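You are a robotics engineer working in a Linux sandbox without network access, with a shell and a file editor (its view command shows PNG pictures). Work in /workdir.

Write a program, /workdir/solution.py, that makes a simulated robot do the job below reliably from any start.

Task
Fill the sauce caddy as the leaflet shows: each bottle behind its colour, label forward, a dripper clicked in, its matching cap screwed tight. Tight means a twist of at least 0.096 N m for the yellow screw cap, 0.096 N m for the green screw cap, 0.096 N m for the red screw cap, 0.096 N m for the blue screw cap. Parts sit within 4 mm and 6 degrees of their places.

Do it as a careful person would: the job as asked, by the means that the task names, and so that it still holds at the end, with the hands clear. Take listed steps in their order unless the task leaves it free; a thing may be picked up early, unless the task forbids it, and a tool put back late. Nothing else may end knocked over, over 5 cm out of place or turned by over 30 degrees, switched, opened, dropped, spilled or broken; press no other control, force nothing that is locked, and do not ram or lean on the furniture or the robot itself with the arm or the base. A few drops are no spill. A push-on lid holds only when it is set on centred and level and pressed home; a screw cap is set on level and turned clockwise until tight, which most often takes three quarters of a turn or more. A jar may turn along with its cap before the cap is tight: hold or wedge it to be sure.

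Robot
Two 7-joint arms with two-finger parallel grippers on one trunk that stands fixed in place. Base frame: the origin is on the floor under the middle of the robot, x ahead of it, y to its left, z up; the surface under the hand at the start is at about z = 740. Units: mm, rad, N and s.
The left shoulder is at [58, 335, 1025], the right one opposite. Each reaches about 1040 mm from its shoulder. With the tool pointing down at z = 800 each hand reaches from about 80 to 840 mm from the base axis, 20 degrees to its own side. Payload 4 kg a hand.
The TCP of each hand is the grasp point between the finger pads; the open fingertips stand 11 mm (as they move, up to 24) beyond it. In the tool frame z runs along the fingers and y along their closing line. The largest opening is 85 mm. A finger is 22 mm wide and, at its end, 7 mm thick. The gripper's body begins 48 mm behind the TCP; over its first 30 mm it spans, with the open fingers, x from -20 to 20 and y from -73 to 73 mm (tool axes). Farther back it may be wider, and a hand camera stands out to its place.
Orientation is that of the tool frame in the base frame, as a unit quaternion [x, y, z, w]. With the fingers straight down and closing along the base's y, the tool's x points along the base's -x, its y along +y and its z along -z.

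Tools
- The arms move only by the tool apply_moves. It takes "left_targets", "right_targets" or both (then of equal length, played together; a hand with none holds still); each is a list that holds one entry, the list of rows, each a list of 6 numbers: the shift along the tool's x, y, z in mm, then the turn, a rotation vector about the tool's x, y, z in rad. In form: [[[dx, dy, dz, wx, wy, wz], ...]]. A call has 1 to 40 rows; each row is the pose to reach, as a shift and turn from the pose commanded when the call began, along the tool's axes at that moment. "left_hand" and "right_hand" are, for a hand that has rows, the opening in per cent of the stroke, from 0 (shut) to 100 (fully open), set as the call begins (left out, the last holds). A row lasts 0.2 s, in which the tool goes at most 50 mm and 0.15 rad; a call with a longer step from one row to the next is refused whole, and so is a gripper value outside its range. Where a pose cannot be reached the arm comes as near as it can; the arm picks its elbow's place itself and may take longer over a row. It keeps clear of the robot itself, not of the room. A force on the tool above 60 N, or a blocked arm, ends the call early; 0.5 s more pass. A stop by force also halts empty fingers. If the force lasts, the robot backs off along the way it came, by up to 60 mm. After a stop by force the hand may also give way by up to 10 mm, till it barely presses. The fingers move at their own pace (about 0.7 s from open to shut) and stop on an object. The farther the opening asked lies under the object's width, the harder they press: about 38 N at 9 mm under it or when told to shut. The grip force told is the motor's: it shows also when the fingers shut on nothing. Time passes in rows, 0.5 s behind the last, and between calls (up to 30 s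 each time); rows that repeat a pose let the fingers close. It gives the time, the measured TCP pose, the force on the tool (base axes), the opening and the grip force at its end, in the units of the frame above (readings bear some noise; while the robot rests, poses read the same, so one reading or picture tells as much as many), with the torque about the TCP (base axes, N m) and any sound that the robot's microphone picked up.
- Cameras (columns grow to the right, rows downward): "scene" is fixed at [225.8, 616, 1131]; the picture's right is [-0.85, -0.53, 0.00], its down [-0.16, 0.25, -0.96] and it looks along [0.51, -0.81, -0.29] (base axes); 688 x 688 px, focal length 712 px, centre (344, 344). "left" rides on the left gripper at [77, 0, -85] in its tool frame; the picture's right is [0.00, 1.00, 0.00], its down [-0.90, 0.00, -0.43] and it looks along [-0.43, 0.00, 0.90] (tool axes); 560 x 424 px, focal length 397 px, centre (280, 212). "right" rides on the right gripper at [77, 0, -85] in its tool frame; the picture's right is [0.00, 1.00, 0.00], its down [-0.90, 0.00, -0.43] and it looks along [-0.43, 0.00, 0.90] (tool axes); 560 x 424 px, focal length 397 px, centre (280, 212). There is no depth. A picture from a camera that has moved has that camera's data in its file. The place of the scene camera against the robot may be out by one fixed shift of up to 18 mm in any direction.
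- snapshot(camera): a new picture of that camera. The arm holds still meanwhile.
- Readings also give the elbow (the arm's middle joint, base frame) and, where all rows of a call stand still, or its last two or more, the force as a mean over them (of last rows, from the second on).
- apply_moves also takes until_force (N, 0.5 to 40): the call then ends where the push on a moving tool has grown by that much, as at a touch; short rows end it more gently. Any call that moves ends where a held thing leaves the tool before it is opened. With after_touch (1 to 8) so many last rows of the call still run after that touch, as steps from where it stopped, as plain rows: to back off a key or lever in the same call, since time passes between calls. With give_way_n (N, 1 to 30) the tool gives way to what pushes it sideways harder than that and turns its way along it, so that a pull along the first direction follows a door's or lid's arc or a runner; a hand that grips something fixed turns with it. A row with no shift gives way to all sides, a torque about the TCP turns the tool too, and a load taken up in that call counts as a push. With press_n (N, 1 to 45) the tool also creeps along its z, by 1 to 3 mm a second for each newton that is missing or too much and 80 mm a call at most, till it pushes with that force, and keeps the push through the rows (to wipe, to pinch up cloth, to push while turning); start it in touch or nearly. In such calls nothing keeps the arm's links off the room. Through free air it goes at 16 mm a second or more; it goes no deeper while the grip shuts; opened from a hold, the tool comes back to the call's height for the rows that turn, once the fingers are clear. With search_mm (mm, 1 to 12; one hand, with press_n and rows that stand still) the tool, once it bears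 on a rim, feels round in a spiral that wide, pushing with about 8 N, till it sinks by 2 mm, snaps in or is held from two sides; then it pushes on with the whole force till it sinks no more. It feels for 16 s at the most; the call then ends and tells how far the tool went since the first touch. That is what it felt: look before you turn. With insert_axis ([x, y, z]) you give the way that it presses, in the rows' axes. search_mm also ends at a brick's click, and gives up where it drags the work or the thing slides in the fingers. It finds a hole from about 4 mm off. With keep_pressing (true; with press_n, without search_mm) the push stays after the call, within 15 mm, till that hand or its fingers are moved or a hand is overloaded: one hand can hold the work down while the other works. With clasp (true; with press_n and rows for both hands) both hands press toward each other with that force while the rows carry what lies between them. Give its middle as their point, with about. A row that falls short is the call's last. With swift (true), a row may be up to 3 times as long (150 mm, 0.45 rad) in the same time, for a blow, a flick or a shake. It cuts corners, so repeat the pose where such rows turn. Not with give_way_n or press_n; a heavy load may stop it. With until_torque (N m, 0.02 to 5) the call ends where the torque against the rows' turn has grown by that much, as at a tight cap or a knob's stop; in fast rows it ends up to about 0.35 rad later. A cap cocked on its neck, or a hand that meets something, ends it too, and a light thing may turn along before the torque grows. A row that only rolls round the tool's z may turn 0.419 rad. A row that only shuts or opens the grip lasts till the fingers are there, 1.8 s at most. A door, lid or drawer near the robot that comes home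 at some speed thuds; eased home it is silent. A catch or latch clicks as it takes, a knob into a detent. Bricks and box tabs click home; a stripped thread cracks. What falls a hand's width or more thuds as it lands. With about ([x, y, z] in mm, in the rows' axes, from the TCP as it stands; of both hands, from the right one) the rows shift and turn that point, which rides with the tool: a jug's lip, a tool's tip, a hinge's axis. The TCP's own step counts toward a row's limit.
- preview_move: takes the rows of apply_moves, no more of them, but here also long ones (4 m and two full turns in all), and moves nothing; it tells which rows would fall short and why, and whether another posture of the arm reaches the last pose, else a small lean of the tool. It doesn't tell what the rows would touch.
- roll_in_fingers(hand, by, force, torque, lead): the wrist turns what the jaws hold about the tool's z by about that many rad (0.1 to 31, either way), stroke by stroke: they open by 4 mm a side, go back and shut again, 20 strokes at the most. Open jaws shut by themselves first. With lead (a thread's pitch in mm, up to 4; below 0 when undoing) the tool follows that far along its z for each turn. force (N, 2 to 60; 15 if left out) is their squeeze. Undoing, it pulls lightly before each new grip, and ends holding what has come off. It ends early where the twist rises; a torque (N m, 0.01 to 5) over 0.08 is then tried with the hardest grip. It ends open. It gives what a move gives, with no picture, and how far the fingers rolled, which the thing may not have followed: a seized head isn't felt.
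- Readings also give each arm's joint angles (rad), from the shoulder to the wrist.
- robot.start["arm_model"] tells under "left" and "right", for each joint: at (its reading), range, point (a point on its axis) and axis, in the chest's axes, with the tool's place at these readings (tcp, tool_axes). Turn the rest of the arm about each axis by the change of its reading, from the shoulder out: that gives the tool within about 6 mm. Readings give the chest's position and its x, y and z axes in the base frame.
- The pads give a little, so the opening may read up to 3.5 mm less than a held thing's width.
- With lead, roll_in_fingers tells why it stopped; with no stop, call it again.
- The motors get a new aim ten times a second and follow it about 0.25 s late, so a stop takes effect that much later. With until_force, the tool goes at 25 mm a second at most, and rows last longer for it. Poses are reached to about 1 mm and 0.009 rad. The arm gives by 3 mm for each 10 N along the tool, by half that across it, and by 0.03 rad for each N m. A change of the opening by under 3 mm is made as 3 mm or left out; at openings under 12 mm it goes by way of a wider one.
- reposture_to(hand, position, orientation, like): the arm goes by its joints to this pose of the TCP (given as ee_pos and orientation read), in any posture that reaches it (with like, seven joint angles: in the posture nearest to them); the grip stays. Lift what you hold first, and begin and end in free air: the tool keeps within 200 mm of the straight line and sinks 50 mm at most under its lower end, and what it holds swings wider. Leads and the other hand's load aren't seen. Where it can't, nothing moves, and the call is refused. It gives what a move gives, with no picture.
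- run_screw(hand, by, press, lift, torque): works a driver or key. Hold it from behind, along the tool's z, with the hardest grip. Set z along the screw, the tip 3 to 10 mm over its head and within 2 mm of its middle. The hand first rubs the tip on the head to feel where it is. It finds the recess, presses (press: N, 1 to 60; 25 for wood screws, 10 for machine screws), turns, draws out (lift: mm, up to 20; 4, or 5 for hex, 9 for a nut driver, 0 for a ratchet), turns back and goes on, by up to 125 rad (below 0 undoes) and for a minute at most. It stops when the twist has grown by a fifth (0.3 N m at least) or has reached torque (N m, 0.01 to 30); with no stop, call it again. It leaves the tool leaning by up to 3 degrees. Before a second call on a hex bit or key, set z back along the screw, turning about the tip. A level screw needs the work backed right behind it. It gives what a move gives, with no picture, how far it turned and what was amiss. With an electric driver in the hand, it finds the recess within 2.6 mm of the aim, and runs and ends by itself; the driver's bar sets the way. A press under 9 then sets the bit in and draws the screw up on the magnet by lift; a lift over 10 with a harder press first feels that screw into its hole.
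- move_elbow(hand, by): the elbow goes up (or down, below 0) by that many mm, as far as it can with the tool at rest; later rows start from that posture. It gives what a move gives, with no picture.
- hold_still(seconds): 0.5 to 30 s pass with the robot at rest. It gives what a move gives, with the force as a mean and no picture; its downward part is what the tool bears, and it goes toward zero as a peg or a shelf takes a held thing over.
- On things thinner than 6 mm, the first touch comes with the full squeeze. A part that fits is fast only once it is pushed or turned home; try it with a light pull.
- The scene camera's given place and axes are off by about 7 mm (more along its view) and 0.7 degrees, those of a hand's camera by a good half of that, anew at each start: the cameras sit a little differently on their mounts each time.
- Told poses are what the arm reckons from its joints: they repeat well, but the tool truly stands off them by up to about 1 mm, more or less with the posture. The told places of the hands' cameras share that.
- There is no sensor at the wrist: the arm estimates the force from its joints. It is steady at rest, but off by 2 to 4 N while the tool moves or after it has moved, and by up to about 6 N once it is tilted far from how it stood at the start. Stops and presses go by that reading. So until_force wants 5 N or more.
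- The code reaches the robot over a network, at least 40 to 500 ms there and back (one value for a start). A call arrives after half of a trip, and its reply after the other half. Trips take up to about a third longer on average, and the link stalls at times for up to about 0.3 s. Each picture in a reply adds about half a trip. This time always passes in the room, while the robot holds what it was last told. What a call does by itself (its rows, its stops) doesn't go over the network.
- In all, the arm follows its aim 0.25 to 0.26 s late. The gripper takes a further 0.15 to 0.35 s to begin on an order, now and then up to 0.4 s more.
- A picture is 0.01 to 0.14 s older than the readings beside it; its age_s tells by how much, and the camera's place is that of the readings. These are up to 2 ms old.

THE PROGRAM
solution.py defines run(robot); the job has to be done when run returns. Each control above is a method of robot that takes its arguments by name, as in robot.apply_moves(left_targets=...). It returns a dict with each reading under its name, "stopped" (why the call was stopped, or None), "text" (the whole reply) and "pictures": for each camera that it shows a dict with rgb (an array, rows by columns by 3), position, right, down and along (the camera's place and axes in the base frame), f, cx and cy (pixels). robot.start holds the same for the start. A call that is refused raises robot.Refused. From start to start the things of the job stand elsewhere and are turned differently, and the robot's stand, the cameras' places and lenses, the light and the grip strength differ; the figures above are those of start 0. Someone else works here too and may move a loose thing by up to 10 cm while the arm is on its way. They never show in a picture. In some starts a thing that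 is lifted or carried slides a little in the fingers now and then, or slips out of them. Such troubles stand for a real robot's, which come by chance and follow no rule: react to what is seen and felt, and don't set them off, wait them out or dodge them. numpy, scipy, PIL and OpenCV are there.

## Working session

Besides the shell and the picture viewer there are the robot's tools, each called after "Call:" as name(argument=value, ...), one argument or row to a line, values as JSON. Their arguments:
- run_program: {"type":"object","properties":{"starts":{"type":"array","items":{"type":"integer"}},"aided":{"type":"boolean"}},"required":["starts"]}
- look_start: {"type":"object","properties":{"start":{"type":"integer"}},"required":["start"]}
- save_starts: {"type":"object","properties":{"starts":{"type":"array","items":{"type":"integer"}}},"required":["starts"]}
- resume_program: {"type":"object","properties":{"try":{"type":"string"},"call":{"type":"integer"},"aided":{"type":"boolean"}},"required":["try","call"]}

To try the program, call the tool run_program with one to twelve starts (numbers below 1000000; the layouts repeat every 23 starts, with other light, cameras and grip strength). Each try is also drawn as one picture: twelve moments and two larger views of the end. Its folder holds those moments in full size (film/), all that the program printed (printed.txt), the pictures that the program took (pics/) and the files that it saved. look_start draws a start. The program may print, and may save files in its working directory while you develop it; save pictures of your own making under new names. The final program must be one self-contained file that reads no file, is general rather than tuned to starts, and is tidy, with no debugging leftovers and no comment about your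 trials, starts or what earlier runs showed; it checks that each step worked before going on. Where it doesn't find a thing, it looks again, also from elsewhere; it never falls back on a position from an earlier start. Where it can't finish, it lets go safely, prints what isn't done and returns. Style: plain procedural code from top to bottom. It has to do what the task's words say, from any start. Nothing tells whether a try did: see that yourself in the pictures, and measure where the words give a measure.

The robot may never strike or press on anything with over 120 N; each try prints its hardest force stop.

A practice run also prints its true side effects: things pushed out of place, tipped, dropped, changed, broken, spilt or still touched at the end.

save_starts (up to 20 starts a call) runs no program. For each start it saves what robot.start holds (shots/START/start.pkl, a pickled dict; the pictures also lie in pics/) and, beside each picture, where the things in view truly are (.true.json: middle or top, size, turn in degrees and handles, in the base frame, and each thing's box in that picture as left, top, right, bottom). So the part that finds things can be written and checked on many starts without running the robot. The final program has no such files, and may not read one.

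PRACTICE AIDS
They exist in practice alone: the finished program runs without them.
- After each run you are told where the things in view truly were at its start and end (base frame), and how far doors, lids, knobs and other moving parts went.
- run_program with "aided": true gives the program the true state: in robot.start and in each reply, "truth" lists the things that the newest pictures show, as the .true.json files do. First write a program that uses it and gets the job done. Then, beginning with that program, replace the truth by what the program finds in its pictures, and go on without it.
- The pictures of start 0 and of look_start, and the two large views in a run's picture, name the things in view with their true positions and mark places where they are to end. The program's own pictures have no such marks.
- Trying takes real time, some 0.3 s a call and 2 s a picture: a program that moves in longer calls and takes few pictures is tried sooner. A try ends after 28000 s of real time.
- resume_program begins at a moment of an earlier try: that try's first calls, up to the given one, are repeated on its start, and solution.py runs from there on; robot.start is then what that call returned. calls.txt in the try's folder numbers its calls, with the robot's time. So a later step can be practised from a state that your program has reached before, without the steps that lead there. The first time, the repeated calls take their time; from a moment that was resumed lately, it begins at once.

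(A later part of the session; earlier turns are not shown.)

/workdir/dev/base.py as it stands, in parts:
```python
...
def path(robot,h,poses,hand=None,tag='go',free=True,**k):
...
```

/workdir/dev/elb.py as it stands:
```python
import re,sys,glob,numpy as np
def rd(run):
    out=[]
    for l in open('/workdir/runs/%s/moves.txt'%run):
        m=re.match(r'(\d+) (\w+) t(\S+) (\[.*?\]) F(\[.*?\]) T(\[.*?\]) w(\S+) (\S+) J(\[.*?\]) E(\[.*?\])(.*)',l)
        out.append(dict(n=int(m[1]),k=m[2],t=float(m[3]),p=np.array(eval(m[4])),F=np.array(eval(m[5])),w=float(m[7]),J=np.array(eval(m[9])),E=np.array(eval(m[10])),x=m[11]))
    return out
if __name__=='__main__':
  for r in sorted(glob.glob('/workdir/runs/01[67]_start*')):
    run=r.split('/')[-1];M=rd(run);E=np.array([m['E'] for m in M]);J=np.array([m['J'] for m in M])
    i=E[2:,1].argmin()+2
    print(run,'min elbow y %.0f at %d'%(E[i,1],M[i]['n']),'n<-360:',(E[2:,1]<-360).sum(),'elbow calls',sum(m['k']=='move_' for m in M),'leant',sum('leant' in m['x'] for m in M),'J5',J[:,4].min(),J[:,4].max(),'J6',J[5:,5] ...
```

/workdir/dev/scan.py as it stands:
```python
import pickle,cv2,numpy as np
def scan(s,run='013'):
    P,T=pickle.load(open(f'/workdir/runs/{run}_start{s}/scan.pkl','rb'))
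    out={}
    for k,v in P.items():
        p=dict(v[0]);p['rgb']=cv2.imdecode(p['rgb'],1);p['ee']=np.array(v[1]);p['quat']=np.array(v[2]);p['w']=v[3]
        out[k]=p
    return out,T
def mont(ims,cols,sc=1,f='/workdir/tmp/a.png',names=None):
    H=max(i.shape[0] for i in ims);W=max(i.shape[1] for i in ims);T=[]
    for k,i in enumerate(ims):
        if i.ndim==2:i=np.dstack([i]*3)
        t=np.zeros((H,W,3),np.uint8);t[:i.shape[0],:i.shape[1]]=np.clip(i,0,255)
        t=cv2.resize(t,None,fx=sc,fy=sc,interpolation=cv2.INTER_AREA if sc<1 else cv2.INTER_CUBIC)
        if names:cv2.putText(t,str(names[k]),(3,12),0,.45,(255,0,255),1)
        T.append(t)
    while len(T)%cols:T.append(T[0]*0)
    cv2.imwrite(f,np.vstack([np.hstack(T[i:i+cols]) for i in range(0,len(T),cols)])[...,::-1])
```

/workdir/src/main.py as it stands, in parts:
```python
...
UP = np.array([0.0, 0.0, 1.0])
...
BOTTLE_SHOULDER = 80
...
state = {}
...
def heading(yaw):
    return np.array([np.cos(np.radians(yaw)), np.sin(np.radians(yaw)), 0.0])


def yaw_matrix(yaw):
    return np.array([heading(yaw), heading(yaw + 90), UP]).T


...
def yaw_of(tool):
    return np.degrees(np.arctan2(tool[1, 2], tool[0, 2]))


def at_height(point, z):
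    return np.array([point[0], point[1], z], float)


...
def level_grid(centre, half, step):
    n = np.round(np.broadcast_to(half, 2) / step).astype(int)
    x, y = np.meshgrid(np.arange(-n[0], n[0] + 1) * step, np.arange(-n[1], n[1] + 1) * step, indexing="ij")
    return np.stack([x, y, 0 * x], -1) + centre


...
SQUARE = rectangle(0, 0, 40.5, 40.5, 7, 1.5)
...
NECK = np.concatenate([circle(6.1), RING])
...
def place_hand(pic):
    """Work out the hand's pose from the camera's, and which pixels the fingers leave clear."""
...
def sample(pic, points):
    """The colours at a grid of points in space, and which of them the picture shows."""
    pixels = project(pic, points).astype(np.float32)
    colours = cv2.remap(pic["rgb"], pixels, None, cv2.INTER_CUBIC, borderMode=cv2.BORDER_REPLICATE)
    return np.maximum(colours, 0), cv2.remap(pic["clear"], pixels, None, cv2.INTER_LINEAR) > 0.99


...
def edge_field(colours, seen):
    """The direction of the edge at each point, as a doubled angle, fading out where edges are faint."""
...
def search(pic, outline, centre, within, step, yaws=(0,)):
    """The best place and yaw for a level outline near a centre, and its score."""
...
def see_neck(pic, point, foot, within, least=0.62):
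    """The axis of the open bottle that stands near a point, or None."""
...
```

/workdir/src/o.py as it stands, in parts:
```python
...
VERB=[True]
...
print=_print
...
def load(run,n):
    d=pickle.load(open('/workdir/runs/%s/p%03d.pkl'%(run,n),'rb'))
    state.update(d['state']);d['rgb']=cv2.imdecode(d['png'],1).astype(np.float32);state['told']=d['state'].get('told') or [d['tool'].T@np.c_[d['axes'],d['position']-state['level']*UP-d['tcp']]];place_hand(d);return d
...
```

View /workdir/tmp/a.png

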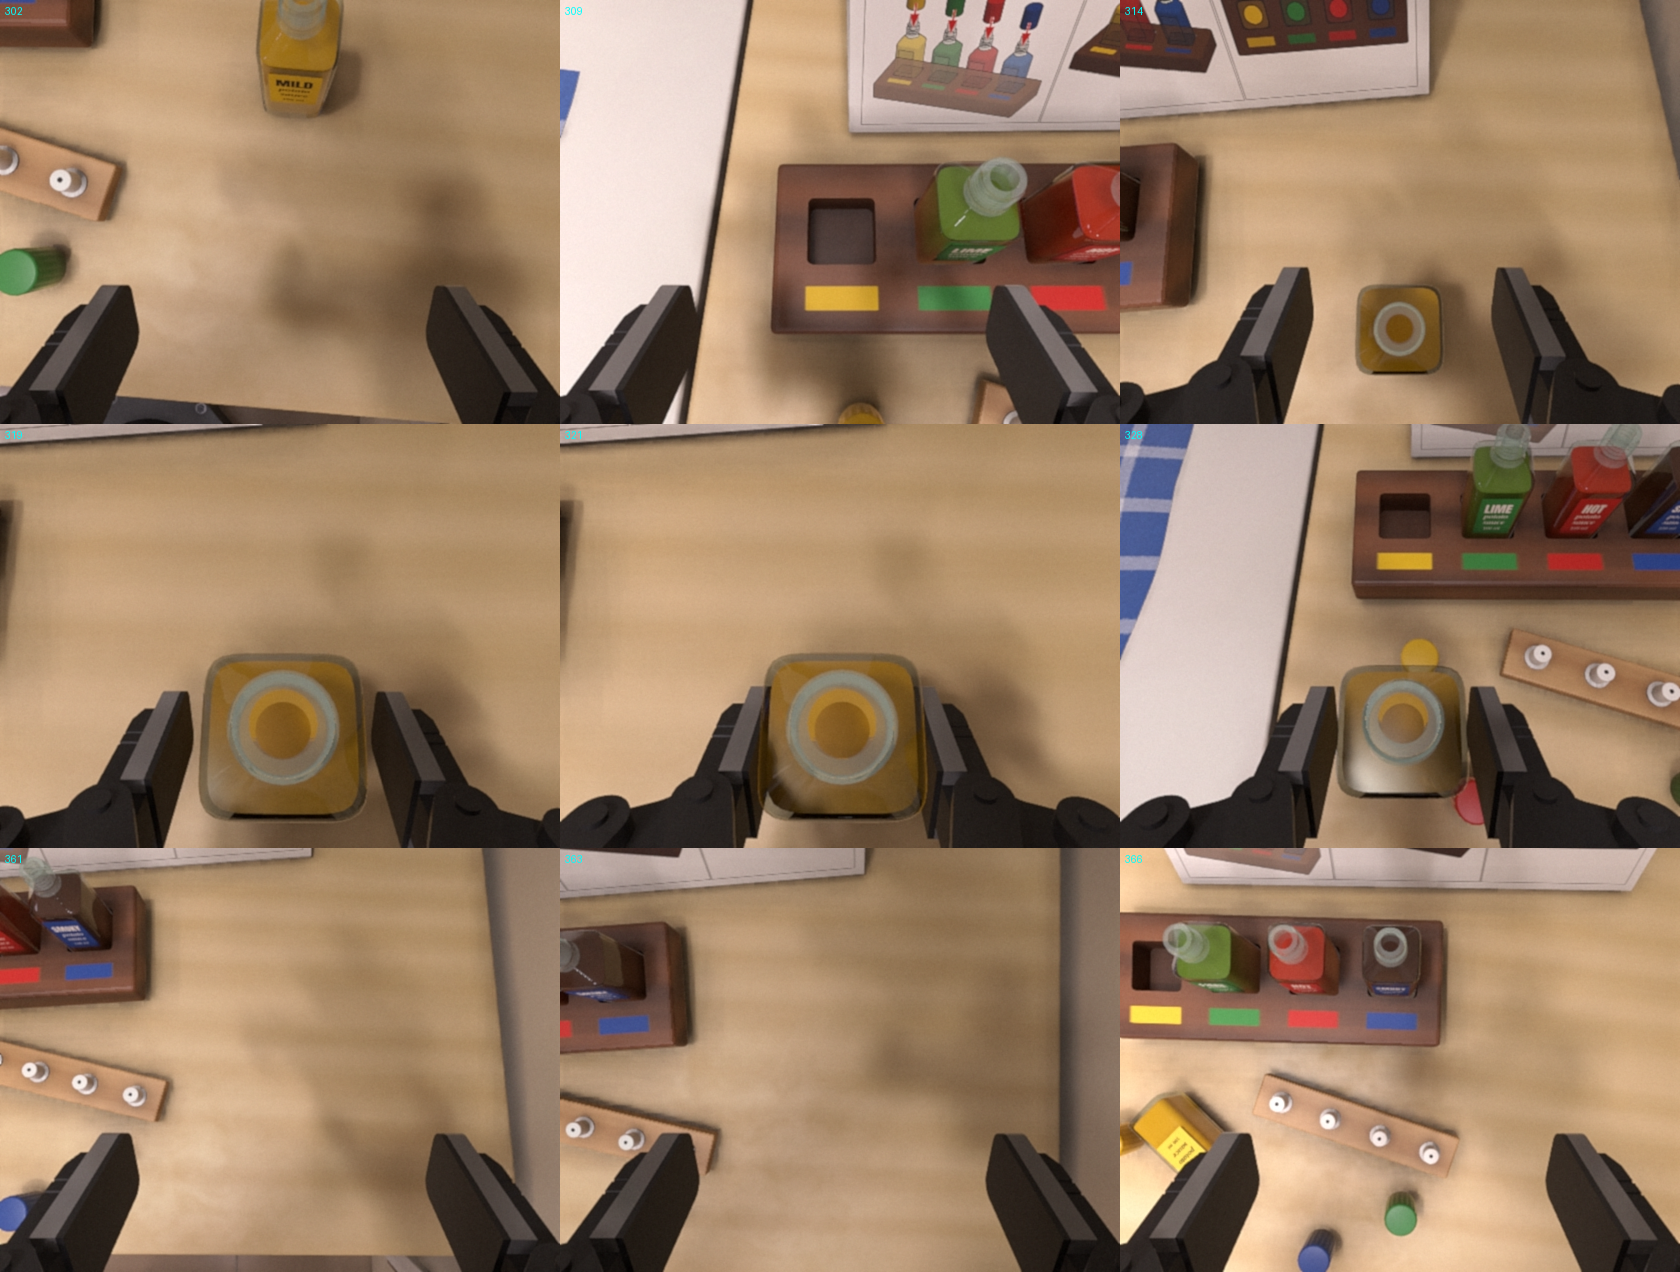

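View /workdir/runs/022_start110/film/05_417s.png

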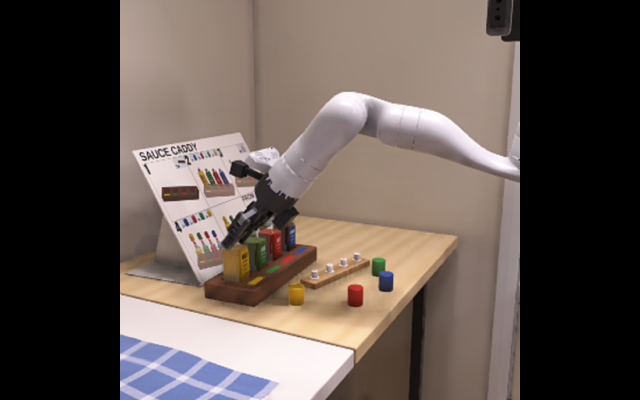

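```bash
cd /workdir; cp src/main.py src/main_v4.py; cp solution.py src/solution_v4_final.py; ls runs | tr '\n' ' '; echo; grep -n "def place_bottle" -A32 src/main.py; cat tmp/edlib.py; cat src/brief.sh; grep -h -B3 -A3 "did not go\|slipped" runs/01[79]*/notes.txt | cut -c1-220 | head -90
```

```text
002_start1 004_start0 005_start0 006_start0 007_start0 008_start0 009_start0 010_start0 011_start0 012_start0 013_start1 013_start2 013_start3 013_start4 013_start5 013_start6 013_start7 013_start8 014_start1 015_start2 015_start3 016_start10 016_start11 016_start4 016_start5 016_start6 016_start7 016_start8 016_start9 017_start0 017_start12 017_start13 017_start14 017_start15 017_start16 017_start17 017_start18 017_start6 017_start9 018_start0 019_start0 019_start19 019_start20 019_start21 019_start22 019_start23 019_start24 019_start25 019_start32 019_start38 020_start0 021_start0 022_start100 022_start101 022_start102 022_start103 022_start104 022_start105 022_start106 022_start107 022_start108 022_start109 022_start110 022_start111 
824:def place_bottle(robot, colour):
825-    """Carry a bottle into its pocket. If it has shifted in the fingers and won't go in, stand it back."""
826-    pitch = pocket_pitch(colour)
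827-    measure_pocket(robot, colour, pitch)
828-    point = reach_for_bottle(robot, colour, "bottle", state["bottles"][colour][1], pitch)
829-    pic = look(robot)
830-    neck = see_neck(pic, point, 0, 8, 0.4)
831-    if neck is None:
832-        raise RuntimeError("the gripped bottle was not seen")
833-    foot = (at_height(neck, 0) - pic["tcp"]) @ pic["tool"] * [1, 0, 1]
834-    note("foot", foot)  #D
835-    yaw = state["caddy"][1]
836-    follow_caddy(colour, look_from(robot, pocket(colour, 0) - 190 * heading(yaw), TRANSIT, yaw, pitch))
837-    note("carried", truth(colour + "-label"), tool_pose()[0])  #D
838-    tool = attitude(state["caddy"][1], pitch)
839-    seat = pocket(colour, POCKET_FLOOR) - tool @ foot
840-    travel(robot, at_height(seat, TRANSIT), tool)
841-    if not lower_into(robot, seat, tool, CADDY_TOP - POCKET_FLOOR + 5, 20):
842-        print(f"The {colour} bottle did not go into its pocket; taking it anew.")
843-        look(robot)  #D
844-        stand_bottle(robot, colour, point, *state["held"]["from"])
845-        return
846-    if tool_pose()[0][2] > seat[2] + 3:
847-        lower_to_touch(robot, 35, 12)
848-        note("pushed", tool_pose()[0] - seat)  #D
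849-    release(robot, 50)
850-    state["stage"][colour] = "bottle in"
851-    seated_neck(robot, colour, state["caddy"][1], pitch)
852-
853-
854-def neck_room(point, yaw, posts):
855-    tcp, tool = grip_point("neck", point, yaw), attitude(yaw, PITCHES[0])
856-    if not (reachable(tcp, tool) and reachable(at_height(tcp, TRANSIT), tool)):
s=open('/workdir/src/main.py').read()
def sub(a,b):
    global s
    assert s.count(a)==1,(s.count(a),a)
    s=s.replace(a,b)
def cut(a,b,new):
    global s
    assert s.count(a)==1,(s.count(a),a)
    i=s.index(a);j=s.index(b,i) if b else len(s)
    s=s[:i]+new+s[j:]
def save():open('/workdir/src/main.py','w').write(s)
#!/bin/bash
# one line of checks per run
for r in /workdir/runs/$1_start*; do n=$(basename $r); echo -n "$n: "; grep -E "into cap|cap front" $r/notes.txt | awk '{ if ($2=="cap") printf "|"; else printf "x"} END {printf " "}'; grep -E "into bottle" $r/notes.txt | wc -l | tr '\n' ' ';  grep -E "into dripper" $r/notes.txt | wc -l | tr '\n' ' '; python - $n <<'P'
import sys
sys.path.insert(0,'/workdir/dev')
from elb import *
M=rd(sys.argv[1]);E=np.array([m['E'] for m in M]);J=np.array([m['J'] for m in M])
print('elbow y %.0f'%E[2:,1].min(),'J6 %.2f %.2f'%(J[:,5].min(),J[:,5].max()),'J5 %.2f'%J[:,4].min(),'J7 %.2f'%J[3:,6].max(),'repost',sum(m['k']=='repos' for m in M),'leant',sum('leant' in m['x'] for m in M),'Fmax %.0f'%max(np.linalg.norm(m['F']) for m in M),end=' ')
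P
grep -h "cap done" $r/notes.txt | awk '{printf "%s/%s %.2f %.1f; ", $5,$6,$7,$10} END {print ""}'; done
111/31 neck score 0.881
113/32 neck score 0.809
113/32 foot [-46.33  -0.    61.73]
114/32 PRINT Trying again: the bottle slipped out of the fingers
130/38 find caddy ([788.64  18.94  36.  ] -8.602) 0.730 [0.09 0.04 0.13 0.02]
130/38 spot 34 ((581 120 0.800) (570 -7 0.780) (575 66 0.770) (569 -67 0.760) (797 45 0.340))
130/38 spot 32 ((660 92 0.820) (671 -3 0.780) (666 44 0.780) (654 140 0.760))
--
100/26 neck score 0.976
104/26 settle [ 0.45  0.48 -0.46] [-0.44  0.06  0.2 ]
105/27 neck score 0.964
107/27 PRINT Trying again: the neck slipped out of the fingers
124/33 find caddy ([768.8   6.5  36. ] -6.403) 0.850 [0.1  0.02 0.1  0.02]
124/33 spot 34 ((569 116 0.790) (573 51 0.760) (611 -116 0.720) (549 -27 0.640) (549 -246 0.630) (776 -62 0.350))
124/33 spot 32 ((652 -48 0.800) (639 47 0.790) (645 -1 0.770) (633 94 0.740) (546 -245 0.340))
```

```bash
cd /workdir; cat > tmp/sag.py <<'E'
import json,re
exec(open('/workdir/src/o.py').read())
VERB[0]=False
from PIL import Image
CAM=np.array([[0,1,0],[-0.9,0,-0.43],[-0.43,0,0.9]]).T;l,_,r=np.linalg.svd(CAM);CAM=l@r
def rawpic(path,w=40):
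    j=json.load(open(path[:-4]+'.json'));l,_,r=np.linalg.svd(np.array([j['right'],j['down'],j['along']],float).T)
    pic={'rgb':np.asarray(Image.open(path).convert('RGB'),np.float32),'position':np.array(j['position']),'axes':l@r,'f':j['f'],'centre':np.array([j['cx'],j['cy']])-0.5,'opening':w}
    state.update(level=740.,mount=np.zeros(6),told=[np.c_[CAM,[77,0,-85]]]);place_hand(pic);return pic
def pairs():
    for d in sorted(glob.glob('runs/01[679]_start*')):
        L=open(d+'/notes.txt').read().split('\n')
        for i,l in enumerate(L):
            if ' foot ' in l and any('carried' in m for m in L[i+1:i+5]):
                n=int(l.split()[0].split('/')[1]);run=d[5:]
                try:a=load(run,n);b=load(run,n+1)
                except Exception as e:print(run,n,e);continue
                foot=np.array([float(x) for x in re.findall(r'-?[\d.]+',l.split('foot')[1])])
                yield run,n,a,b,at_height(a['tcp']+a['tool']@foot,0)
    for d in sorted(glob.glob('runs/022_start*')):
        fs=sorted(glob.glob(d+'/pics/*_right.png'),key=lambda f:int(os.path.basename(f).split('_')[0]))
        z=[json.load(open(f[:-4]+'.json'))['position'][2] for f in fs]
        for i in range(1,len(fs)-1):
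            if 920<z[i]<945 and abs(z[i]-z[i-1])<1.5 and 1060<z[i+1]<1085:
                a=rawpic(fs[i]);b=rawpic(fs[i+1])
                yield d[5:],os.path.basename(fs[i])[:3],a,b,at_height(a['tcp']+7*heading(yaw_of(a['tool'])),0)
if __name__=='__main__':
  for run,n,a,b,p in pairs():
    neck=see_neck(a,p,0,10,0.4)
    if neck is None:print(run,n,'none');continue
    t=(neck+3*UP-a['tcp'])@a['tool']
    out=[]
    for pic in (a,b):
        pt=pic['tcp']+pic['tool']@t
        drops=np.arange(0,37,2)
        f=[search(pic,NECK,pt-d*UP,10,0.6) for d in drops];s=np.array([x[2] for x in f]);k=s.argmax()
        sh=(f[k][0]-pt)@yaw_matrix(yaw_of(pic['tool']))
        out.append((drops[k],s[k],sh,s))
    print(run,n,'grip %d %.2f'%out[0][:2],'carried %d %.2f'%out[1][:2],out[1][2][:2],'s0 %.2f'%out[1][3][0],'far %.2f'%out[1][3][np.abs(drops-out[1][0])>8].max(), '<<<' if out[1][0]>2 or np.linalg.norm(out[1][2][:2])>1 else '')
E
python tmp/sag.py > tmp/sag.txt; wc -l tmp/sag.txt; grep '<<<\|none' tmp/sag.txt; echo; grep -v '<<<' tmp/sag.txt | awk '{print $4,$7}' | sort | uniq -c;  grep -v '<<<' tmp/sag.txt | awk '{print $8}' | sort | head -3; grep -v '<<<' tmp/sag.txt | awk '{print $NF}' | sort | tail -3
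```

```text
160 tmp/sag.txt
016_start4 41 grip 6 0.84 carried 8 0.65 [-1.18  0.22] s0 0.48 far 0.58 <<<
017_start14 26 grip 4 0.96 carried 4 0.89 [0. 0.] s0 0.86 far 0.69 <<<
017_start16 52 grip 2 0.70 carried 4 0.76 [-1.28  0.41] s0 0.72 far 0.56 <<<
017_start6 58 grip 2 0.92 carried 4 0.74 [-1.79 -0.21] s0 0.61 far 0.64 <<<
017_start9 38 grip 2 0.66 carried 6 0.74 [-1.89  0.21] s0 0.65 far 0.58 <<<
019_start0 32 grip 2 0.70 carried 4 0.73 [1.2  0.05] s0 0.70 far 0.56 <<<
019_start20 20 grip 6 0.89 carried 4 0.70 [-0.03  0.6 ] s0 0.65 far 0.60 <<<
019_start21 20 grip 2 0.85 carried 6 0.73 [-1.2  -0.07] s0 0.55 far 0.57 <<<
019_start21 26 grip 2 0.85 carried 8 0.79 [-2.4  -0.14] s0 0.56 far 0.63 <<<
019_start22 20 grip 4 0.83 carried 22 0.59 [0.08 0.59] s0 0.54 far 0.59 <<<
019_start22 35 grip 2 0.76 carried 4 0.59 [0.09 0.59] s0 0.58 far 0.56 <<<
019_start22 41 grip 4 0.83 carried 4 0.75 [-0.51  0.68] s0 0.73 far 0.61 <<<
019_start25 26 grip 4 0.90 carried 4 0.88 [0.6  0.04] s0 0.84 far 0.77 <<<
019_start38 41 grip 6 0.77 carried 2 0.80 [-1.79 -0.17] s0 0.77 far 0.70 <<<
022_start100 089 grip 6 0.67 carried 4 0.57 [-0.64  1.18] s0 0.57 far 0.54 <<<
022_start100 161 grip 10 0.73 carried 14 0.58 [ 0.02 -0.6 ] s0 0.53 far 0.53 <<<
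022_start102 087 grip 0 0.85 carried 6 0.86 [-1.16  0.29] s0 0.79 far 0.64 <<<
022_start103 093 grip 4 0.81 carried 4 0.63 [ 0.6  -0.01] s0 0.58 far 0.47 <<<
022_start103 129 grip 4 0.85 carried 4 0.80 [0. 0.] s0 0.76 far 0.58 <<<
022_start104 091 grip 6 0.82 carried 6 0.75 [ 0.6  -0.01] s0 0.61 far 0.60 <<<
022_start104 125 grip 30 0.84 carried 8 0.80 [ 1.2  -0.02] s0 0.70 far 0.71 <<<
022_start104 161 grip 30 0.79 carried 6 0.74 [ 0.6  -0.01] s0 0.66 far 0.73 <<<
022_start104 197 grip 4 0.85 carried 4 0.83 [ 0.6  -0.01] s0 0.71 far 0.74 <<<
022_start105 092 grip 4 0.80 carried 4 0.68 [-0.7  -0.47] s0 0.59 far 0.62 <<<
022_start105 193 grip 4 0.88 carried 4 0.67 [-0.11 -0.59] s0 0.57 far 0.62 <<<
022_start106 088 grip 6 0.78 carried 4 0.73 [ 0.6  -0.03] s0 0.65 far 0.54 <<<
022_start106 123 grip 2 0.87 carried 4 0.82 [ 0.6  -0.03] s0 0.75 far 0.66 <<<
022_start106 154 grip 4 0.81 carried 4 0.78 [ 0.6  -0.03] s0 0.71 far 0.63 <<<
022_start106 188 grip 4 0.79 carried 4 0.60 [ 0.6  -0.03] s0 0.55 far 0.53 <<<
022_start107 290 grip 22 0.75 carried 0 0.74 [-1.25  0.48] s0 0.74 far 0.58 <<<
022_start108 193 grip 0 0.73 carried 0 0.73 [-1.28  0.41] s0 0.73 far 0.56 <<<
022_start109 093 grip 0 0.78 carried 10 0.58 [-2.34 -0.81] s0 0.50 far 0.52 <<<
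022_start110 124 grip 2 0.83 carried 6 0.62 [-2.39  0.18] s0 0.54 far 0.54 <<<
022_start110 321 grip 2 0.79 carried 20 0.83 [ 2.39 -0.2 ] s0 0.49 far 0.74 <<<

     25 0 0
      9 0 2
      3 10 0
      3 16 0
      1 16 2
      2 18 0
     11 2 0
     54 2 2
      1 22 0
      1 24 0
      1 4 0
     15 4 2
0.56
0.58
0.59
0.74
0.75
0.76
```

```bash
cd /workdir; cat > tmp/sag2.py <<'E'
__name__='x'
exec(open('/workdir/tmp/sag.py').read())
ims=[];names=[]
for run,n,a,b,p in pairs():
    neck=see_neck(a,p,0,10,0.4)
    if neck is None:print(run,n,'none');continue
    t=(at_height(neck,BOTTLE_SHOULDER)-a['tcp'])@a['tool']
    out=[]
    for pic in (a,b):
        pt=pic['tcp']+pic['tool']@t
        drops=np.arange(-4,41,2)
        f=[search(pic,SQUARE,pt-d*UP,10,0.6,[yaw_of(pic['tool'])]) for d in drops];s=np.array([x[2] for x in f]);k=s.argmax()
        sh=(f[k][0]-pt)@yaw_matrix(yaw_of(pic['tool']))
        out.append((drops[k],s[k],sh,s))
    bad=abs(out[1][0]-out[0][0])>2 or np.linalg.norm(out[1][2][:2]-out[0][2][:2])>1.3
    print(run,n,'grip %d %.2f'%out[0][:2],'carried %d %.2f'%out[1][:2],out[1][2][:2]-out[0][2][:2],'far %.2f'%out[1][3][np.abs(drops-out[1][0])>10].max(), '<<<' if bad else '')
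    if bad:ims+=[a['rgb'][180:,160:400],b['rgb'][180:,160:400]];names+=[run+' '+str(n),'']
mont(ims[:48],8,0.85,names=names[:48])
E
python tmp/sag2.py > tmp/sag.txt; wc -l tmp/sag.txt; grep '<<<\|none' tmp/sag.txt; echo; grep -v '<<<' tmp/sag.txt | awk '{print $4,$7}' | sort | uniq -c;  grep -v '<<<' tmp/sag.txt | awk '{print $8}' | sort | head -3; grep -v '<<<' tmp/sag.txt | awk '{print $8-$NF}' | sort -g| head -5
```

```text
160 tmp/sag.txt
016_start10 20 grip 2 0.56 carried 38 0.53 [-2.45  4.94] far 0.53 <<<
016_start10 26 grip 6 0.52 carried 20 0.50 [-1.64 -0.13] far 0.49 <<<
016_start10 32 grip 28 0.54 carried -2 0.55 [4.7  5.79] far 0.52 <<<
016_start11 32 grip 8 0.56 carried 4 0.57 [-0.58  1.08] far 0.52 <<<
016_start11 41 grip 6 0.54 carried 4 0.53 [-0.17 12.62] far 0.49 <<<
016_start4 20 grip 6 0.54 carried -2 0.55 [0.4  1.66] far 0.53 <<<
016_start4 26 grip 40 0.60 carried 6 0.57 [-8.42  5.41] far 0.55 <<<
016_start4 32 grip 32 0.55 carried 6 0.57 [3.84 3.97] far 0.55 <<<
016_start4 41 grip 36 0.55 carried 10 0.55 [3.2  4.34] far 0.54 <<<
016_start5 20 grip 0 0.53 carried -2 0.57 [1.83 1.04] far 0.52 <<<
016_start5 26 grip 2 0.53 carried 8 0.57 [ 1.12 -0.73] far 0.53 <<<
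016_start5 32 grip 38 0.53 carried -4 0.54 [-7.26  8.33] far 0.52 <<<
016_start5 41 grip 8 0.53 carried 6 0.52 [ 0.01 11.99] far 0.47 <<<
016_start6 23 grip 0 0.53 carried 4 0.51 [-0.7  10.88] far 0.45 <<<
016_start6 32 grip 0 0.53 carried 4 0.55 [-1.08 -0.59] far 0.49 <<<
016_start6 44 grip 40 0.60 carried 6 0.55 [-9.01  4.23] far 0.52 <<<
016_start7 26 grip 40 0.61 carried 4 0.56 [-9.24  7.22] far 0.52 <<<
016_start7 35 grip 6 0.52 carried 4 0.53 [-0.19 10.81] far 0.49 <<<
016_start7 41 grip 38 0.58 carried 0 0.56 [-9.83  3.37] far 0.55 <<<
016_start8 20 grip 6 0.53 carried -2 0.54 [0.59 1.22] far 0.49 <<<
016_start8 26 grip -4 0.55 carried 6 0.57 [ 0.4  -0.54] far 0.55 <<<
016_start8 32 grip 40 0.55 carried 2 0.52 [-8.66  6.68] far 0.48 <<<
016_start9 20 grip 40 0.57 carried 6 0.54 [-9.55  4.06] far 0.50 <<<
016_start9 32 grip 40 0.61 carried 6 0.52 [-8.79  5.15] far 0.49 <<<
017_start0 20 grip 40 0.57 carried -4 0.53 [-8.87  7.51] far 0.50 <<<
017_start0 26 grip 34 0.66 carried -2 0.54 [-9.43  5.27] far 0.49 <<<
017_start12 20 grip 0 0.53 carried 32 0.49 [-2.88  0.27] far 0.47 <<<
017_start12 26 grip 2 0.53 carried 6 0.53 [ 0.4  10.23] far 0.52 <<<
017_start12 32 grip 36 0.52 carried -2 0.50 [2.71 5.76] far 0.48 <<<
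017_start12 38 grip 2 0.54 carried 6 0.56 [ 0.05 12.6 ] far 0.50 <<<
017_start13 20 grip 28 0.51 carried 6 0.53 [3.21 4.21] far 0.49 <<<
017_start13 32 grip 0 0.53 carried 6 0.55 [ 1.16 -1.37] far 0.53 <<<
017_start13 38 grip 6 0.49 carried 6 0.51 [-0.37 12.03] far 0.46 <<<
017_start14 20 grip 34 0.52 carried 0 0.53 [4.96 4.85] far 0.52 <<<
017_start14 26 grip 40 0.59 carried 36 0.56 [-10.68   0.31] far 0.54 <<<
017_start14 38 grip 6 0.52 carried 6 0.52 [ 0.05 12.02] far 0.48 <<<
017_start15 20 grip 0 0.54 carried 16 0.50 [-1.94 -1.4 ] far 0.49 <<<
017_start15 29 grip 8 0.52 carried 0 0.55 [0.47 0.74] far 0.55 <<<
017_start15 35 grip 40 0.64 carried 4 0.57 [-7.83  5.03] far 0.51 <<<
017_start16 20 grip 38 0.61 carried 30 0.52 [-11.43   1.21] far 0.50 <<<
017_start16 26 grip 40 0.65 carried 4 0.57 [-9.22  4.92] far 0.53 <<<
017_start16 46 grip 40 0.59 carried 4 0.53 [-9.41  5.2 ] far 0.52 <<<
017_start16 52 grip 2 0.40 carried -4 0.43 [ -0.2  -10.99] far 0.36 <<<
017_start17 20 grip 0 0.56 carried -2 0.50 [1.96 1.42] far 0.49 <<<
017_start17 26 grip 36 0.62 carried 6 0.57 [-7.92  3.97] far 0.51 <<<
017_start17 32 grip -4 0.48 carried -4 0.44 [-0.3   5.51] far 0.34 <<<
017_start17 38 grip 38 0.54 carried 32 0.54 [-10.26  -0.51] far 0.53 <<<
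017_start18 20 grip 6 0.49 carried 2 0.55 [-1.37  1.31] far 0.48 <<<
017_start18 26 grip 0 0.49 carried 4 0.48 [-0.58  2.13] far 0.48 <<<
017_start18 35 grip 6 0.51 carried 6 0.50 [-0.28 11.4 ] far 0.47 <<<
017_start18 44 grip 0 0.49 carried 4 0.50 [-0.93 11.98] far 0.43 <<<
017_start6 23 grip 2 0.55 carried 4 0.48 [-0.75 12.1 ] far 0.45 <<<
017_start6 46 grip 40 0.56 carried 6 0.54 [-9.74  5.39] far 0.48 <<<
017_start6 52 grip -4 0.52 carried 6 0.50 [ 0.84 -1.13] far 0.48 <<<
017_start6 58 grip 40 0.59 carried 36 0.54 [-14.06   0.73] far 0.52 <<<
017_start9 20 grip 40 0.56 carried 6 0.54 [-9.54  4.17] far 0.49 <<<
017_start9 32 grip 40 0.62 carried 12 0.51 [-10.48   4.59] far 0.50 <<<
017_start9 38 grip -4 0.45 carried -2 0.40 [-0.9   1.04] far 0.38 <<<
019_start0 20 grip 34 0.56 carried -4 0.55 [-6.87  5.66] far 0.51 <<<
019_start0 26 grip 32 0.64 carried 0 0.55 [-8.79  4.75] far 0.52 <<<
019_start0 32 grip -4 0.40 carried 12 0.35 [-0.06  2.64] far 0.33 <<<
019_start0 38 grip 40 0.59 carried 4 0.58 [-9.09  6.23] far 0.50 <<<
019_start19 26 grip 38 0.56 carried 0 0.56 [-10.01   4.11] far 0.49 <<<
019_start19 32 grip 40 0.60 carried 6 0.55 [-7.94  4.43] far 0.52 <<<
019_start19 38 grip 28 0.54 carried 6 0.52 [-8.3   2.74] far 0.45 <<<
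019_start20 32 grip 38 0.55 carried 34 0.54 [-11.27  -0.41] far 0.53 <<<
019_start20 38 grip 32 0.65 carried 40 0.58 [-11.35  -1.12] far 0.56 <<<
019_start21 20 grip 30 0.50 carried 26 0.56 [0.47 1.34] far 0.53 <<<
019_start21 26 grip 4 0.55 carried 34 0.61 [-3.02 -4.52] far 0.55 <<<
019_start21 32 grip 36 0.52 carried 6 0.54 [-7.23  5.72] far 0.52 <<<
019_start21 38 grip -2 0.51 carried 6 0.48 [-0.57 -1.54] far 0.41 <<<
019_start22 20 grip 18 0.53 carried 18 0.47 [-8.34  8.86] far 0.47 <<<
019_start22 26 grip 2 0.51 carried 24 0.53 [-2.28 10.66] far 0.51 <<<
019_start22 35 grip 2 0.50 carried 24 0.56 [-3.34 -1.34] far 0.53 <<<
019_start22 41 grip 2 0.48 carried 14 0.54 [-2.3  -0.61] far 0.52 <<<
019_start23 20 grip 40 0.54 carried 0 0.48 [4.65 4.6 ] far 0.48 <<<
019_start23 26 grip 38 0.59 carried 6 0.56 [-7.25  4.23] far 0.52 <<<
019_start23 32 grip -4 0.45 carried -4 0.37 [ 0.16 14.22] far 0.33 <<<
019_start23 38 grip 38 0.52 carried 4 0.54 [3.66 3.99] far 0.50 <<<
019_start24 20 grip 34 0.53 carried 6 0.50 [3.74 4.24] far 0.49 <<<
019_start24 26 grip 32 0.58 carried 6 0.59 [2.63 5.86] far 0.54 <<<
019_start24 32 grip 40 0.61 carried 38 0.59 [-11.92   0.02] far 0.58 <<<
019_start24 38 grip 34 0.57 carried 8 0.53 [-6.48  5.72] far 0.50 <<<
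019_start25 20 grip 0 0.57 carried 4 0.51 [-0.85  0.13] far 0.49 <<<
019_start25 26 grip 34 0.56 carried 8 0.55 [-8.24  3.94] far 0.54 <<<
019_start25 32 grip 40 0.58 carried 4 0.56 [-9.38  6.59] far 0.51 <<<
019_start25 38 grip 24 0.55 carried 6 0.55 [-8.43  2.66] far 0.46 <<<
019_start32 20 grip 40 0.62 carried 0 0.54 [-10.18   6.79] far 0.53 <<<
019_start32 26 grip 40 0.59 carried 4 0.50 [-8.48  2.99] far 0.48 <<<
019_start32 32 grip 40 0.62 carried 4 0.53 [-8.65  5.84] far 0.51 <<<
019_start38 20 grip 8 0.53 carried 0 0.49 [0.43 0.26] far 0.46 <<<
019_start38 29 grip 40 0.54 carried 6 0.56 [-9.05  7.06] far 0.51 <<<
019_start38 35 grip 2 0.54 carried 6 0.56 [ 0.76 12.35] far 0.49 <<<
019_start38 41 grip -2 0.48 carried -2 0.45 [-0.91  4.14] far 0.34 <<<
022_start100 124 grip 12 0.52 carried -4 0.51 [-7.56  5.28] far 0.47 <<<
022_start100 161 grip 16 0.51 carried -2 0.54 [-7.42  3.58] far 0.48 <<<
022_start100 230 grip -2 0.62 carried -4 0.50 [-0.57  1.18] far 0.45 <<<
022_start101 090 grip 36 0.52 carried 4 0.54 [-9.39 10.52] far 0.48 <<<
022_start101 127 grip 0 0.53 carried 6 0.52 [1.23 0.71] far 0.49 <<<
022_start101 162 grip 32 0.55 carried 28 0.51 [-9.55  0.17] far 0.50 <<<
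022_start102 087 grip 40 0.55 carried 38 0.55 [-12.33   0.17] far 0.54 <<<
022_start102 124 grip 38 0.52 carried 4 0.52 [-8.16  4.86] far 0.50 <<<
022_start102 208 grip 40 0.57 carried 4 0.56 [-9.32  4.28] far 0.50 <<<
022_start102 275 grip 36 0.51 carried 4 0.53 [-8.21  4.51] far 0.45 <<<
022_start103 093 grip -4 0.59 carried 40 0.58 [-4.59  6.87] far 0.54 <<<
022_start103 129 grip 2 0.63 carried 38 0.60 [-3.42  5.65] far 0.57 <<<
022_start103 160 grip 8 0.64 carried 38 0.61 [-4.36  4.18] far 0.57 <<<
022_start103 231 grip 2 0.54 carried 2 0.59 [-2.36 -0.53] far 0.57 <<<
022_start104 091 grip 4 0.62 carried 34 0.59 [-2.08  3.95] far 0.58 <<<
022_start104 125 grip 8 0.65 carried 4 0.62 [ 1.71 -0.67] far 0.61 <<<
022_start104 161 grip 2 0.61 carried 12 0.63 [-0.83  0.82] far 0.56 <<<
022_start105 092 grip 38 0.58 carried 40 0.56 [-3.63  0.01] far 0.52 <<<
022_start105 125 grip 2 0.51 carried 36 0.57 [-4.14 -6.81] far 0.54 <<<
022_start105 193 grip 8 0.51 carried 36 0.52 [-5.16 -6.3 ] far 0.51 <<<
022_start106 088 grip 2 0.52 carried 32 0.49 [-3.81  5.09] far 0.48 <<<
022_start106 123 grip 40 0.58 carried 2 0.52 [-9.71 -9.47] far 0.49 <<<
022_start106 154 grip 8 0.56 carried 8 0.53 [-0.22  8.09] far 0.50 <<<
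022_start106 188 grip 8 0.51 carried 8 0.50 [ 0.11 11.42] far 0.48 <<<
022_start107 088 grip 40 0.56 carried -2 0.49 [-5.71  5.81] far 0.48 <<<
022_start107 156 grip 2 0.53 carried 0 0.52 [-0.02 11.43] far 0.49 <<<
022_start107 188 grip 40 0.51 carried 0 0.52 [-5.6  6.3] far 0.46 <<<
022_start107 256 grip 38 0.56 carried 0 0.52 [-9.38  6.48] far 0.47 <<<
022_start108 088 grip 18 0.53 carried 14 0.46 [-11.    11.71] far 0.46 <<<
022_start108 125 grip 40 0.57 carried 0 0.50 [-10.02   6.67] far 0.47 <<<
022_start108 157 grip 2 0.53 carried 0 0.50 [-0.23 12.02] far 0.49 <<<
022_start108 193 grip -4 0.38 carried -4 0.37 [  0.7  -11.87] far 0.37 <<<
022_start109 093 grip -2 0.53 carried 24 0.54 [-6.5 -0.6] far 0.51 <<<
022_start109 168 grip 40 0.55 carried 12 0.52 [1.75 4.73] far 0.49 <<<
022_start109 205 grip 18 0.55 carried 18 0.54 [-7.53  0.67] far 0.53 <<<
022_start109 291 grip 40 0.56 carried 12 0.55 [-5.22  5.06] far 0.53 <<<
022_start109 327 grip -4 0.50 carried -4 0.41 [-0.06  9.26] far 0.36 <<<
022_start110 087 grip 34 0.51 carried 0 0.52 [-7.71 -9.6 ] far 0.50 <<<
022_start110 124 grip 40 0.54 carried 38 0.50 [-10.74   1.45] far 0.49 <<<
022_start110 196 grip 40 0.50 carried 18 0.51 [-7.89  3.5 ] far 0.47 <<<
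022_start110 257 grip 0 0.51 carried 24 0.49 [-3.49  8.05] far 0.48 <<<
022_start110 321 grip 2 0.51 carried 40 0.62 [0.62 5.35] far 0.59 <<<
022_start111 088 grip -2 0.53 carried -2 0.52 [-0.25 11.96] far 0.46 <<<
022_start111 125 grip 38 0.58 carried 4 0.52 [-8.11  5.87] far 0.48 <<<
022_start111 159 grip 34 0.53 carried 2 0.52 [-7.46 10.79] far 0.48 <<<
022_start111 195 grip 22 0.52 carried -2 0.49 [ -8.58 -12.99] far 0.48 <<<

      2 -2 -2
      2 -4 -4
      2 0 -2
      2 2 4
      1 20 20
      1 36 34
      1 36 36
      2 38 38
      1 38 40
      1 40 40
      2 6 6
      3 8 6
0.40
0.42
0.42
0
0.01
0.01
0.01
0.01
```

View /workdir/tmp/a.png

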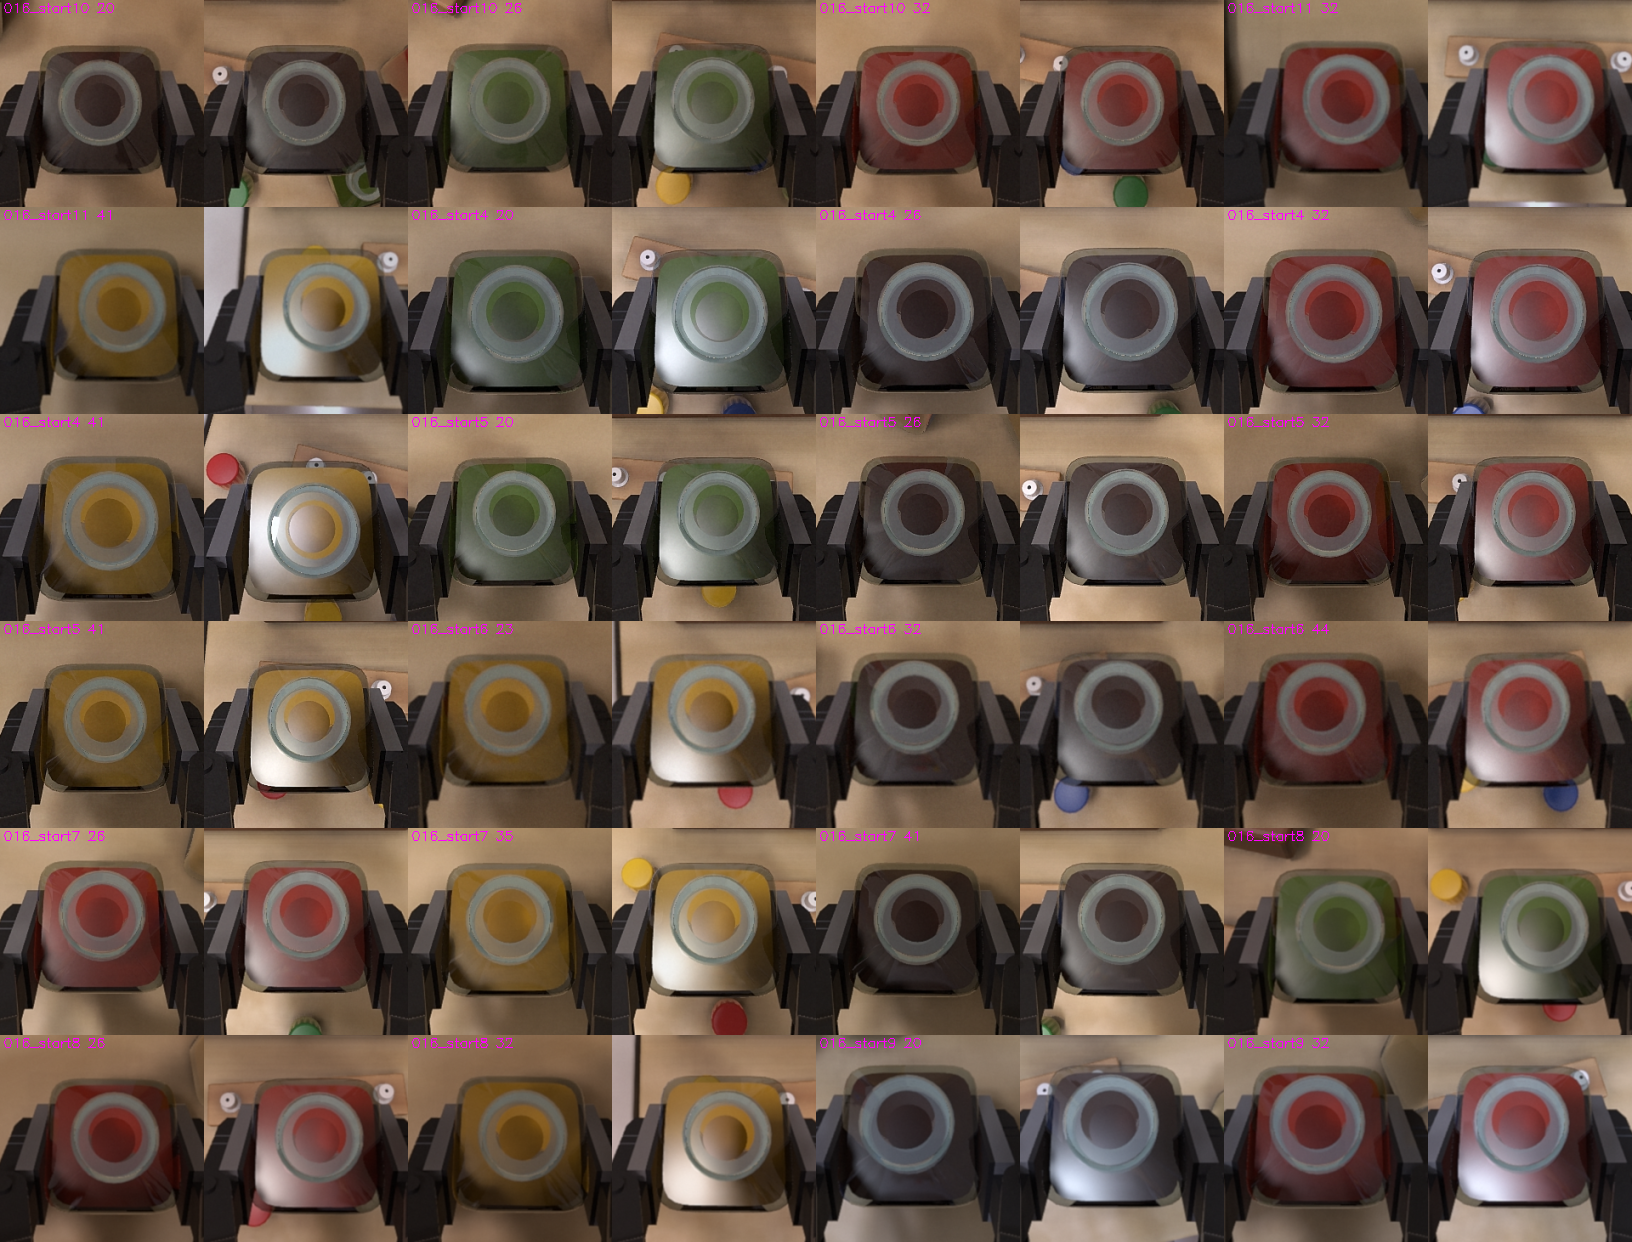

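```bash
cd /workdir; cat > tmp/sag3.py <<'E'
__name__='x'
exec(open('/workdir/tmp/sag.py').read())
def neck_pattern(pic, neck, drop, half):
    grid = level_grid(-drop * UP, half, 0.4) @ yaw_matrix(yaw_of(pic["tool"])).T + pic["tcp"] + pic["tool"] @ neck
    return np.dstack(edge_field(*sample(pic, grid)))
ims=[];names=[];ok=[]
for run,n,a,b,p in pairs():
    neck=see_neck(a,p,0,10,0.4)
    t=(neck-a['tcp'])@a['tool']
    before=neck_pattern(a,t,0,12);drops=np.arange(0,40,2)
    M=[cv2.matchTemplate(neck_pattern(b,t,d,20),before,cv2.TM_CCORR_NORMED) for d in drops];s=np.array([m.max() for m in M]);k=s.argmax()
    sh=(np.array(np.unravel_index(M[k].argmax(),M[k].shape))-20)*0.4
    far=s[np.abs(drops-drops[k])>8].max()
    if k>0 or np.linalg.norm(sh)>0.5:
        print(run,n,drops[k],sh,'%.2f far %.2f s0 %.2f'%(s[k],far,s[0]));ims+=[a['rgb'][180:,160:400],b['rgb'][180:,160:400]];names+=[run+' '+str(n),'']
    else:ok.append((s[k],s[k]-far))
print(len(ok),np.sort(np.array(ok),0)[:4])
mont(ims[:32],8,0.7,names=names[:32])
E
python tmp/sag3.py | tail -40; grep -h "carried" runs/016_start4/notes.txt runs/019_start21/notes.txt | cut -c1-150
```

```text
016_start4 41 4 [-1.6  0. ] 0.62 far 0.52 s0 0.54
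017_start16 52 2 [-1.2  0. ] 0.72 far 0.54 s0 0.71
017_start6 58 4 [-1.6  0. ] 0.67 far 0.54 s0 0.59
017_start9 38 2 [-2.4 -0.4] 0.72 far 0.52 s0 0.68
019_start21 20 4 [-1.2 -0.4] 0.64 far 0.53 s0 0.57
019_start21 26 6 [-2.  0.] 0.67 far 0.56 s0 0.55
019_start38 41 2 [-1.2  0. ] 0.72 far 0.59 s0 0.71
022_start102 087 4 [-1.2  0. ] 0.77 far 0.56 s0 0.71
022_start109 093 4 [-2.4  0. ] 0.52 far 0.47 s0 0.47
022_start110 124 6 [-2.8  0. ] 0.52 far 0.51 s0 0.45
022_start110 196 2 [-1.2  0. ] 0.68 far 0.55 s0 0.66
022_start110 321 28 [3.2 0. ] 0.79 far 0.65 s0 0.44
148 [[0.61 0.12]
 [0.65 0.12]
 [0.66 0.12]
 [0.66 0.12]]
64/21 carried (((617.000 31.000 934.000) -79.000 1)) [610.    30.5  213.84]
91/27 carried (((642.000 -103.000 935.000) -79.000 0)) [ 635.1  -102.6   214.74]
118/33 carried (((629.000 -36.000 936.000) -79.000 0)) [622.2  -37.5  215.14]
169/42 carried (((604.000 97.000 932.000) -79.000 2)) [596.9   96.   214.44]
205/48 carried 72 [-0.   -0.01  0.  ] ((white dripper (785.000 134.000 887.000) 0)) [778.56 129.79 171.54]
234/53 carried 72 [ 0.01 -0.    0.  ] ((white dripper (799.000 66.000 887.000) 0)) [792.18  61.51 171.12]
264/58 carried 72 [-0.01 -0.   -0.  ] ((white dripper (811.000 0.000 887.000) 0)) [804.14  -3.49 171.02]
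294/63 carried 72 [-0.01 -0.    0.  ] ((white dripper (823.000 -68.000 886.000) 1)) [817.17 -71.71 170.22]
327/68 carried 48 [-0.04  0.02  0.  ] ((yellow screw cap (786.000 133.000 895.000) 0)) [783.79 127.72 176.11]
327/68 carried scale 1.003
408/79 carried 48 [-0.48  0.02 -0.  ] ((yellow screw cap (786.000 133.000 896.000) 1)) [784.11 127.5  176.89]
408/79 carried scale 1.003
530/85 carried 48 [-0.08  0.06  0.  ] ((green screw cap (799.000 64.000 895.000) 0)) [796.77  59.01 176.27]
530/85 carried scale 0.998
642/91 carried 48 [-0.1   0.12 -0.  ] ((red screw cap (811.000 -2.000 895.000) 1)) [808.95  -7.69 176.17]
642/91 carried scale 1.000
763/97 carried 48 [0.03 0.04 0.  ] ((blue screw cap (824.000 -68.000 895.000) 0)) [821.76 -73.67 176.36]
763/97 carried scale 0.998
80/21 carried (((616.000 68.000 933.000) -94.000 1)) [609.3   68.5  215.77]
108/27 carried (((612.000 0.000 930.000) -93.000 2)) [605.4    0.3  215.37]
137/33 carried (((608.000 -68.000 936.000) -93.000 1)) [600.7  -67.2  215.27]
175/39 carried (((608.000 137.000 935.000) -94.000 1)) [601.4  136.9  214.37]
211/45 carried [-2.72 -0.11 15.01] ((white dripper (802.000 130.000 887.000) 1)) [794.72 126.68 171.99]
244/50 carried [-1.92 -0.05 14.92] ((white dripper (799.000 61.000 887.000) 0)) [790.76  58.26 171.28]
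275/55 carried [-2.49 -0.11 14.96] ((white dripper (794.000 -8.000 885.000) 0)) [785.9   -9.71 171.57]
305/60 carried [-2.77 -0.11 14.23] ((white dripper (789.000 -76.000 887.000) 0)) [781.83 -77.92 171.87]
341/65 carried [ 1.5  -0.15  6.64] ((yellow screw cap (802.000 129.000 896.000) 0)) [798.18 125.28 176.55]
485/71 carried [ 1.54 -0.2   7.1 ] ((green screw cap (798.000 61.000 895.000) 0)) [793.78  56.36 176.56]
608/77 carried [ 1.47 -0.21  6.88] ((red screw cap (792.000 -7.000 895.000) 0)) [788.77 -10.87 176.46]
725/83 carried [ 1.57 -0.19  7.28] ((blue screw cap (789.000 -75.000 896.000) 1)) [785.21 -79.2  177.04]
```

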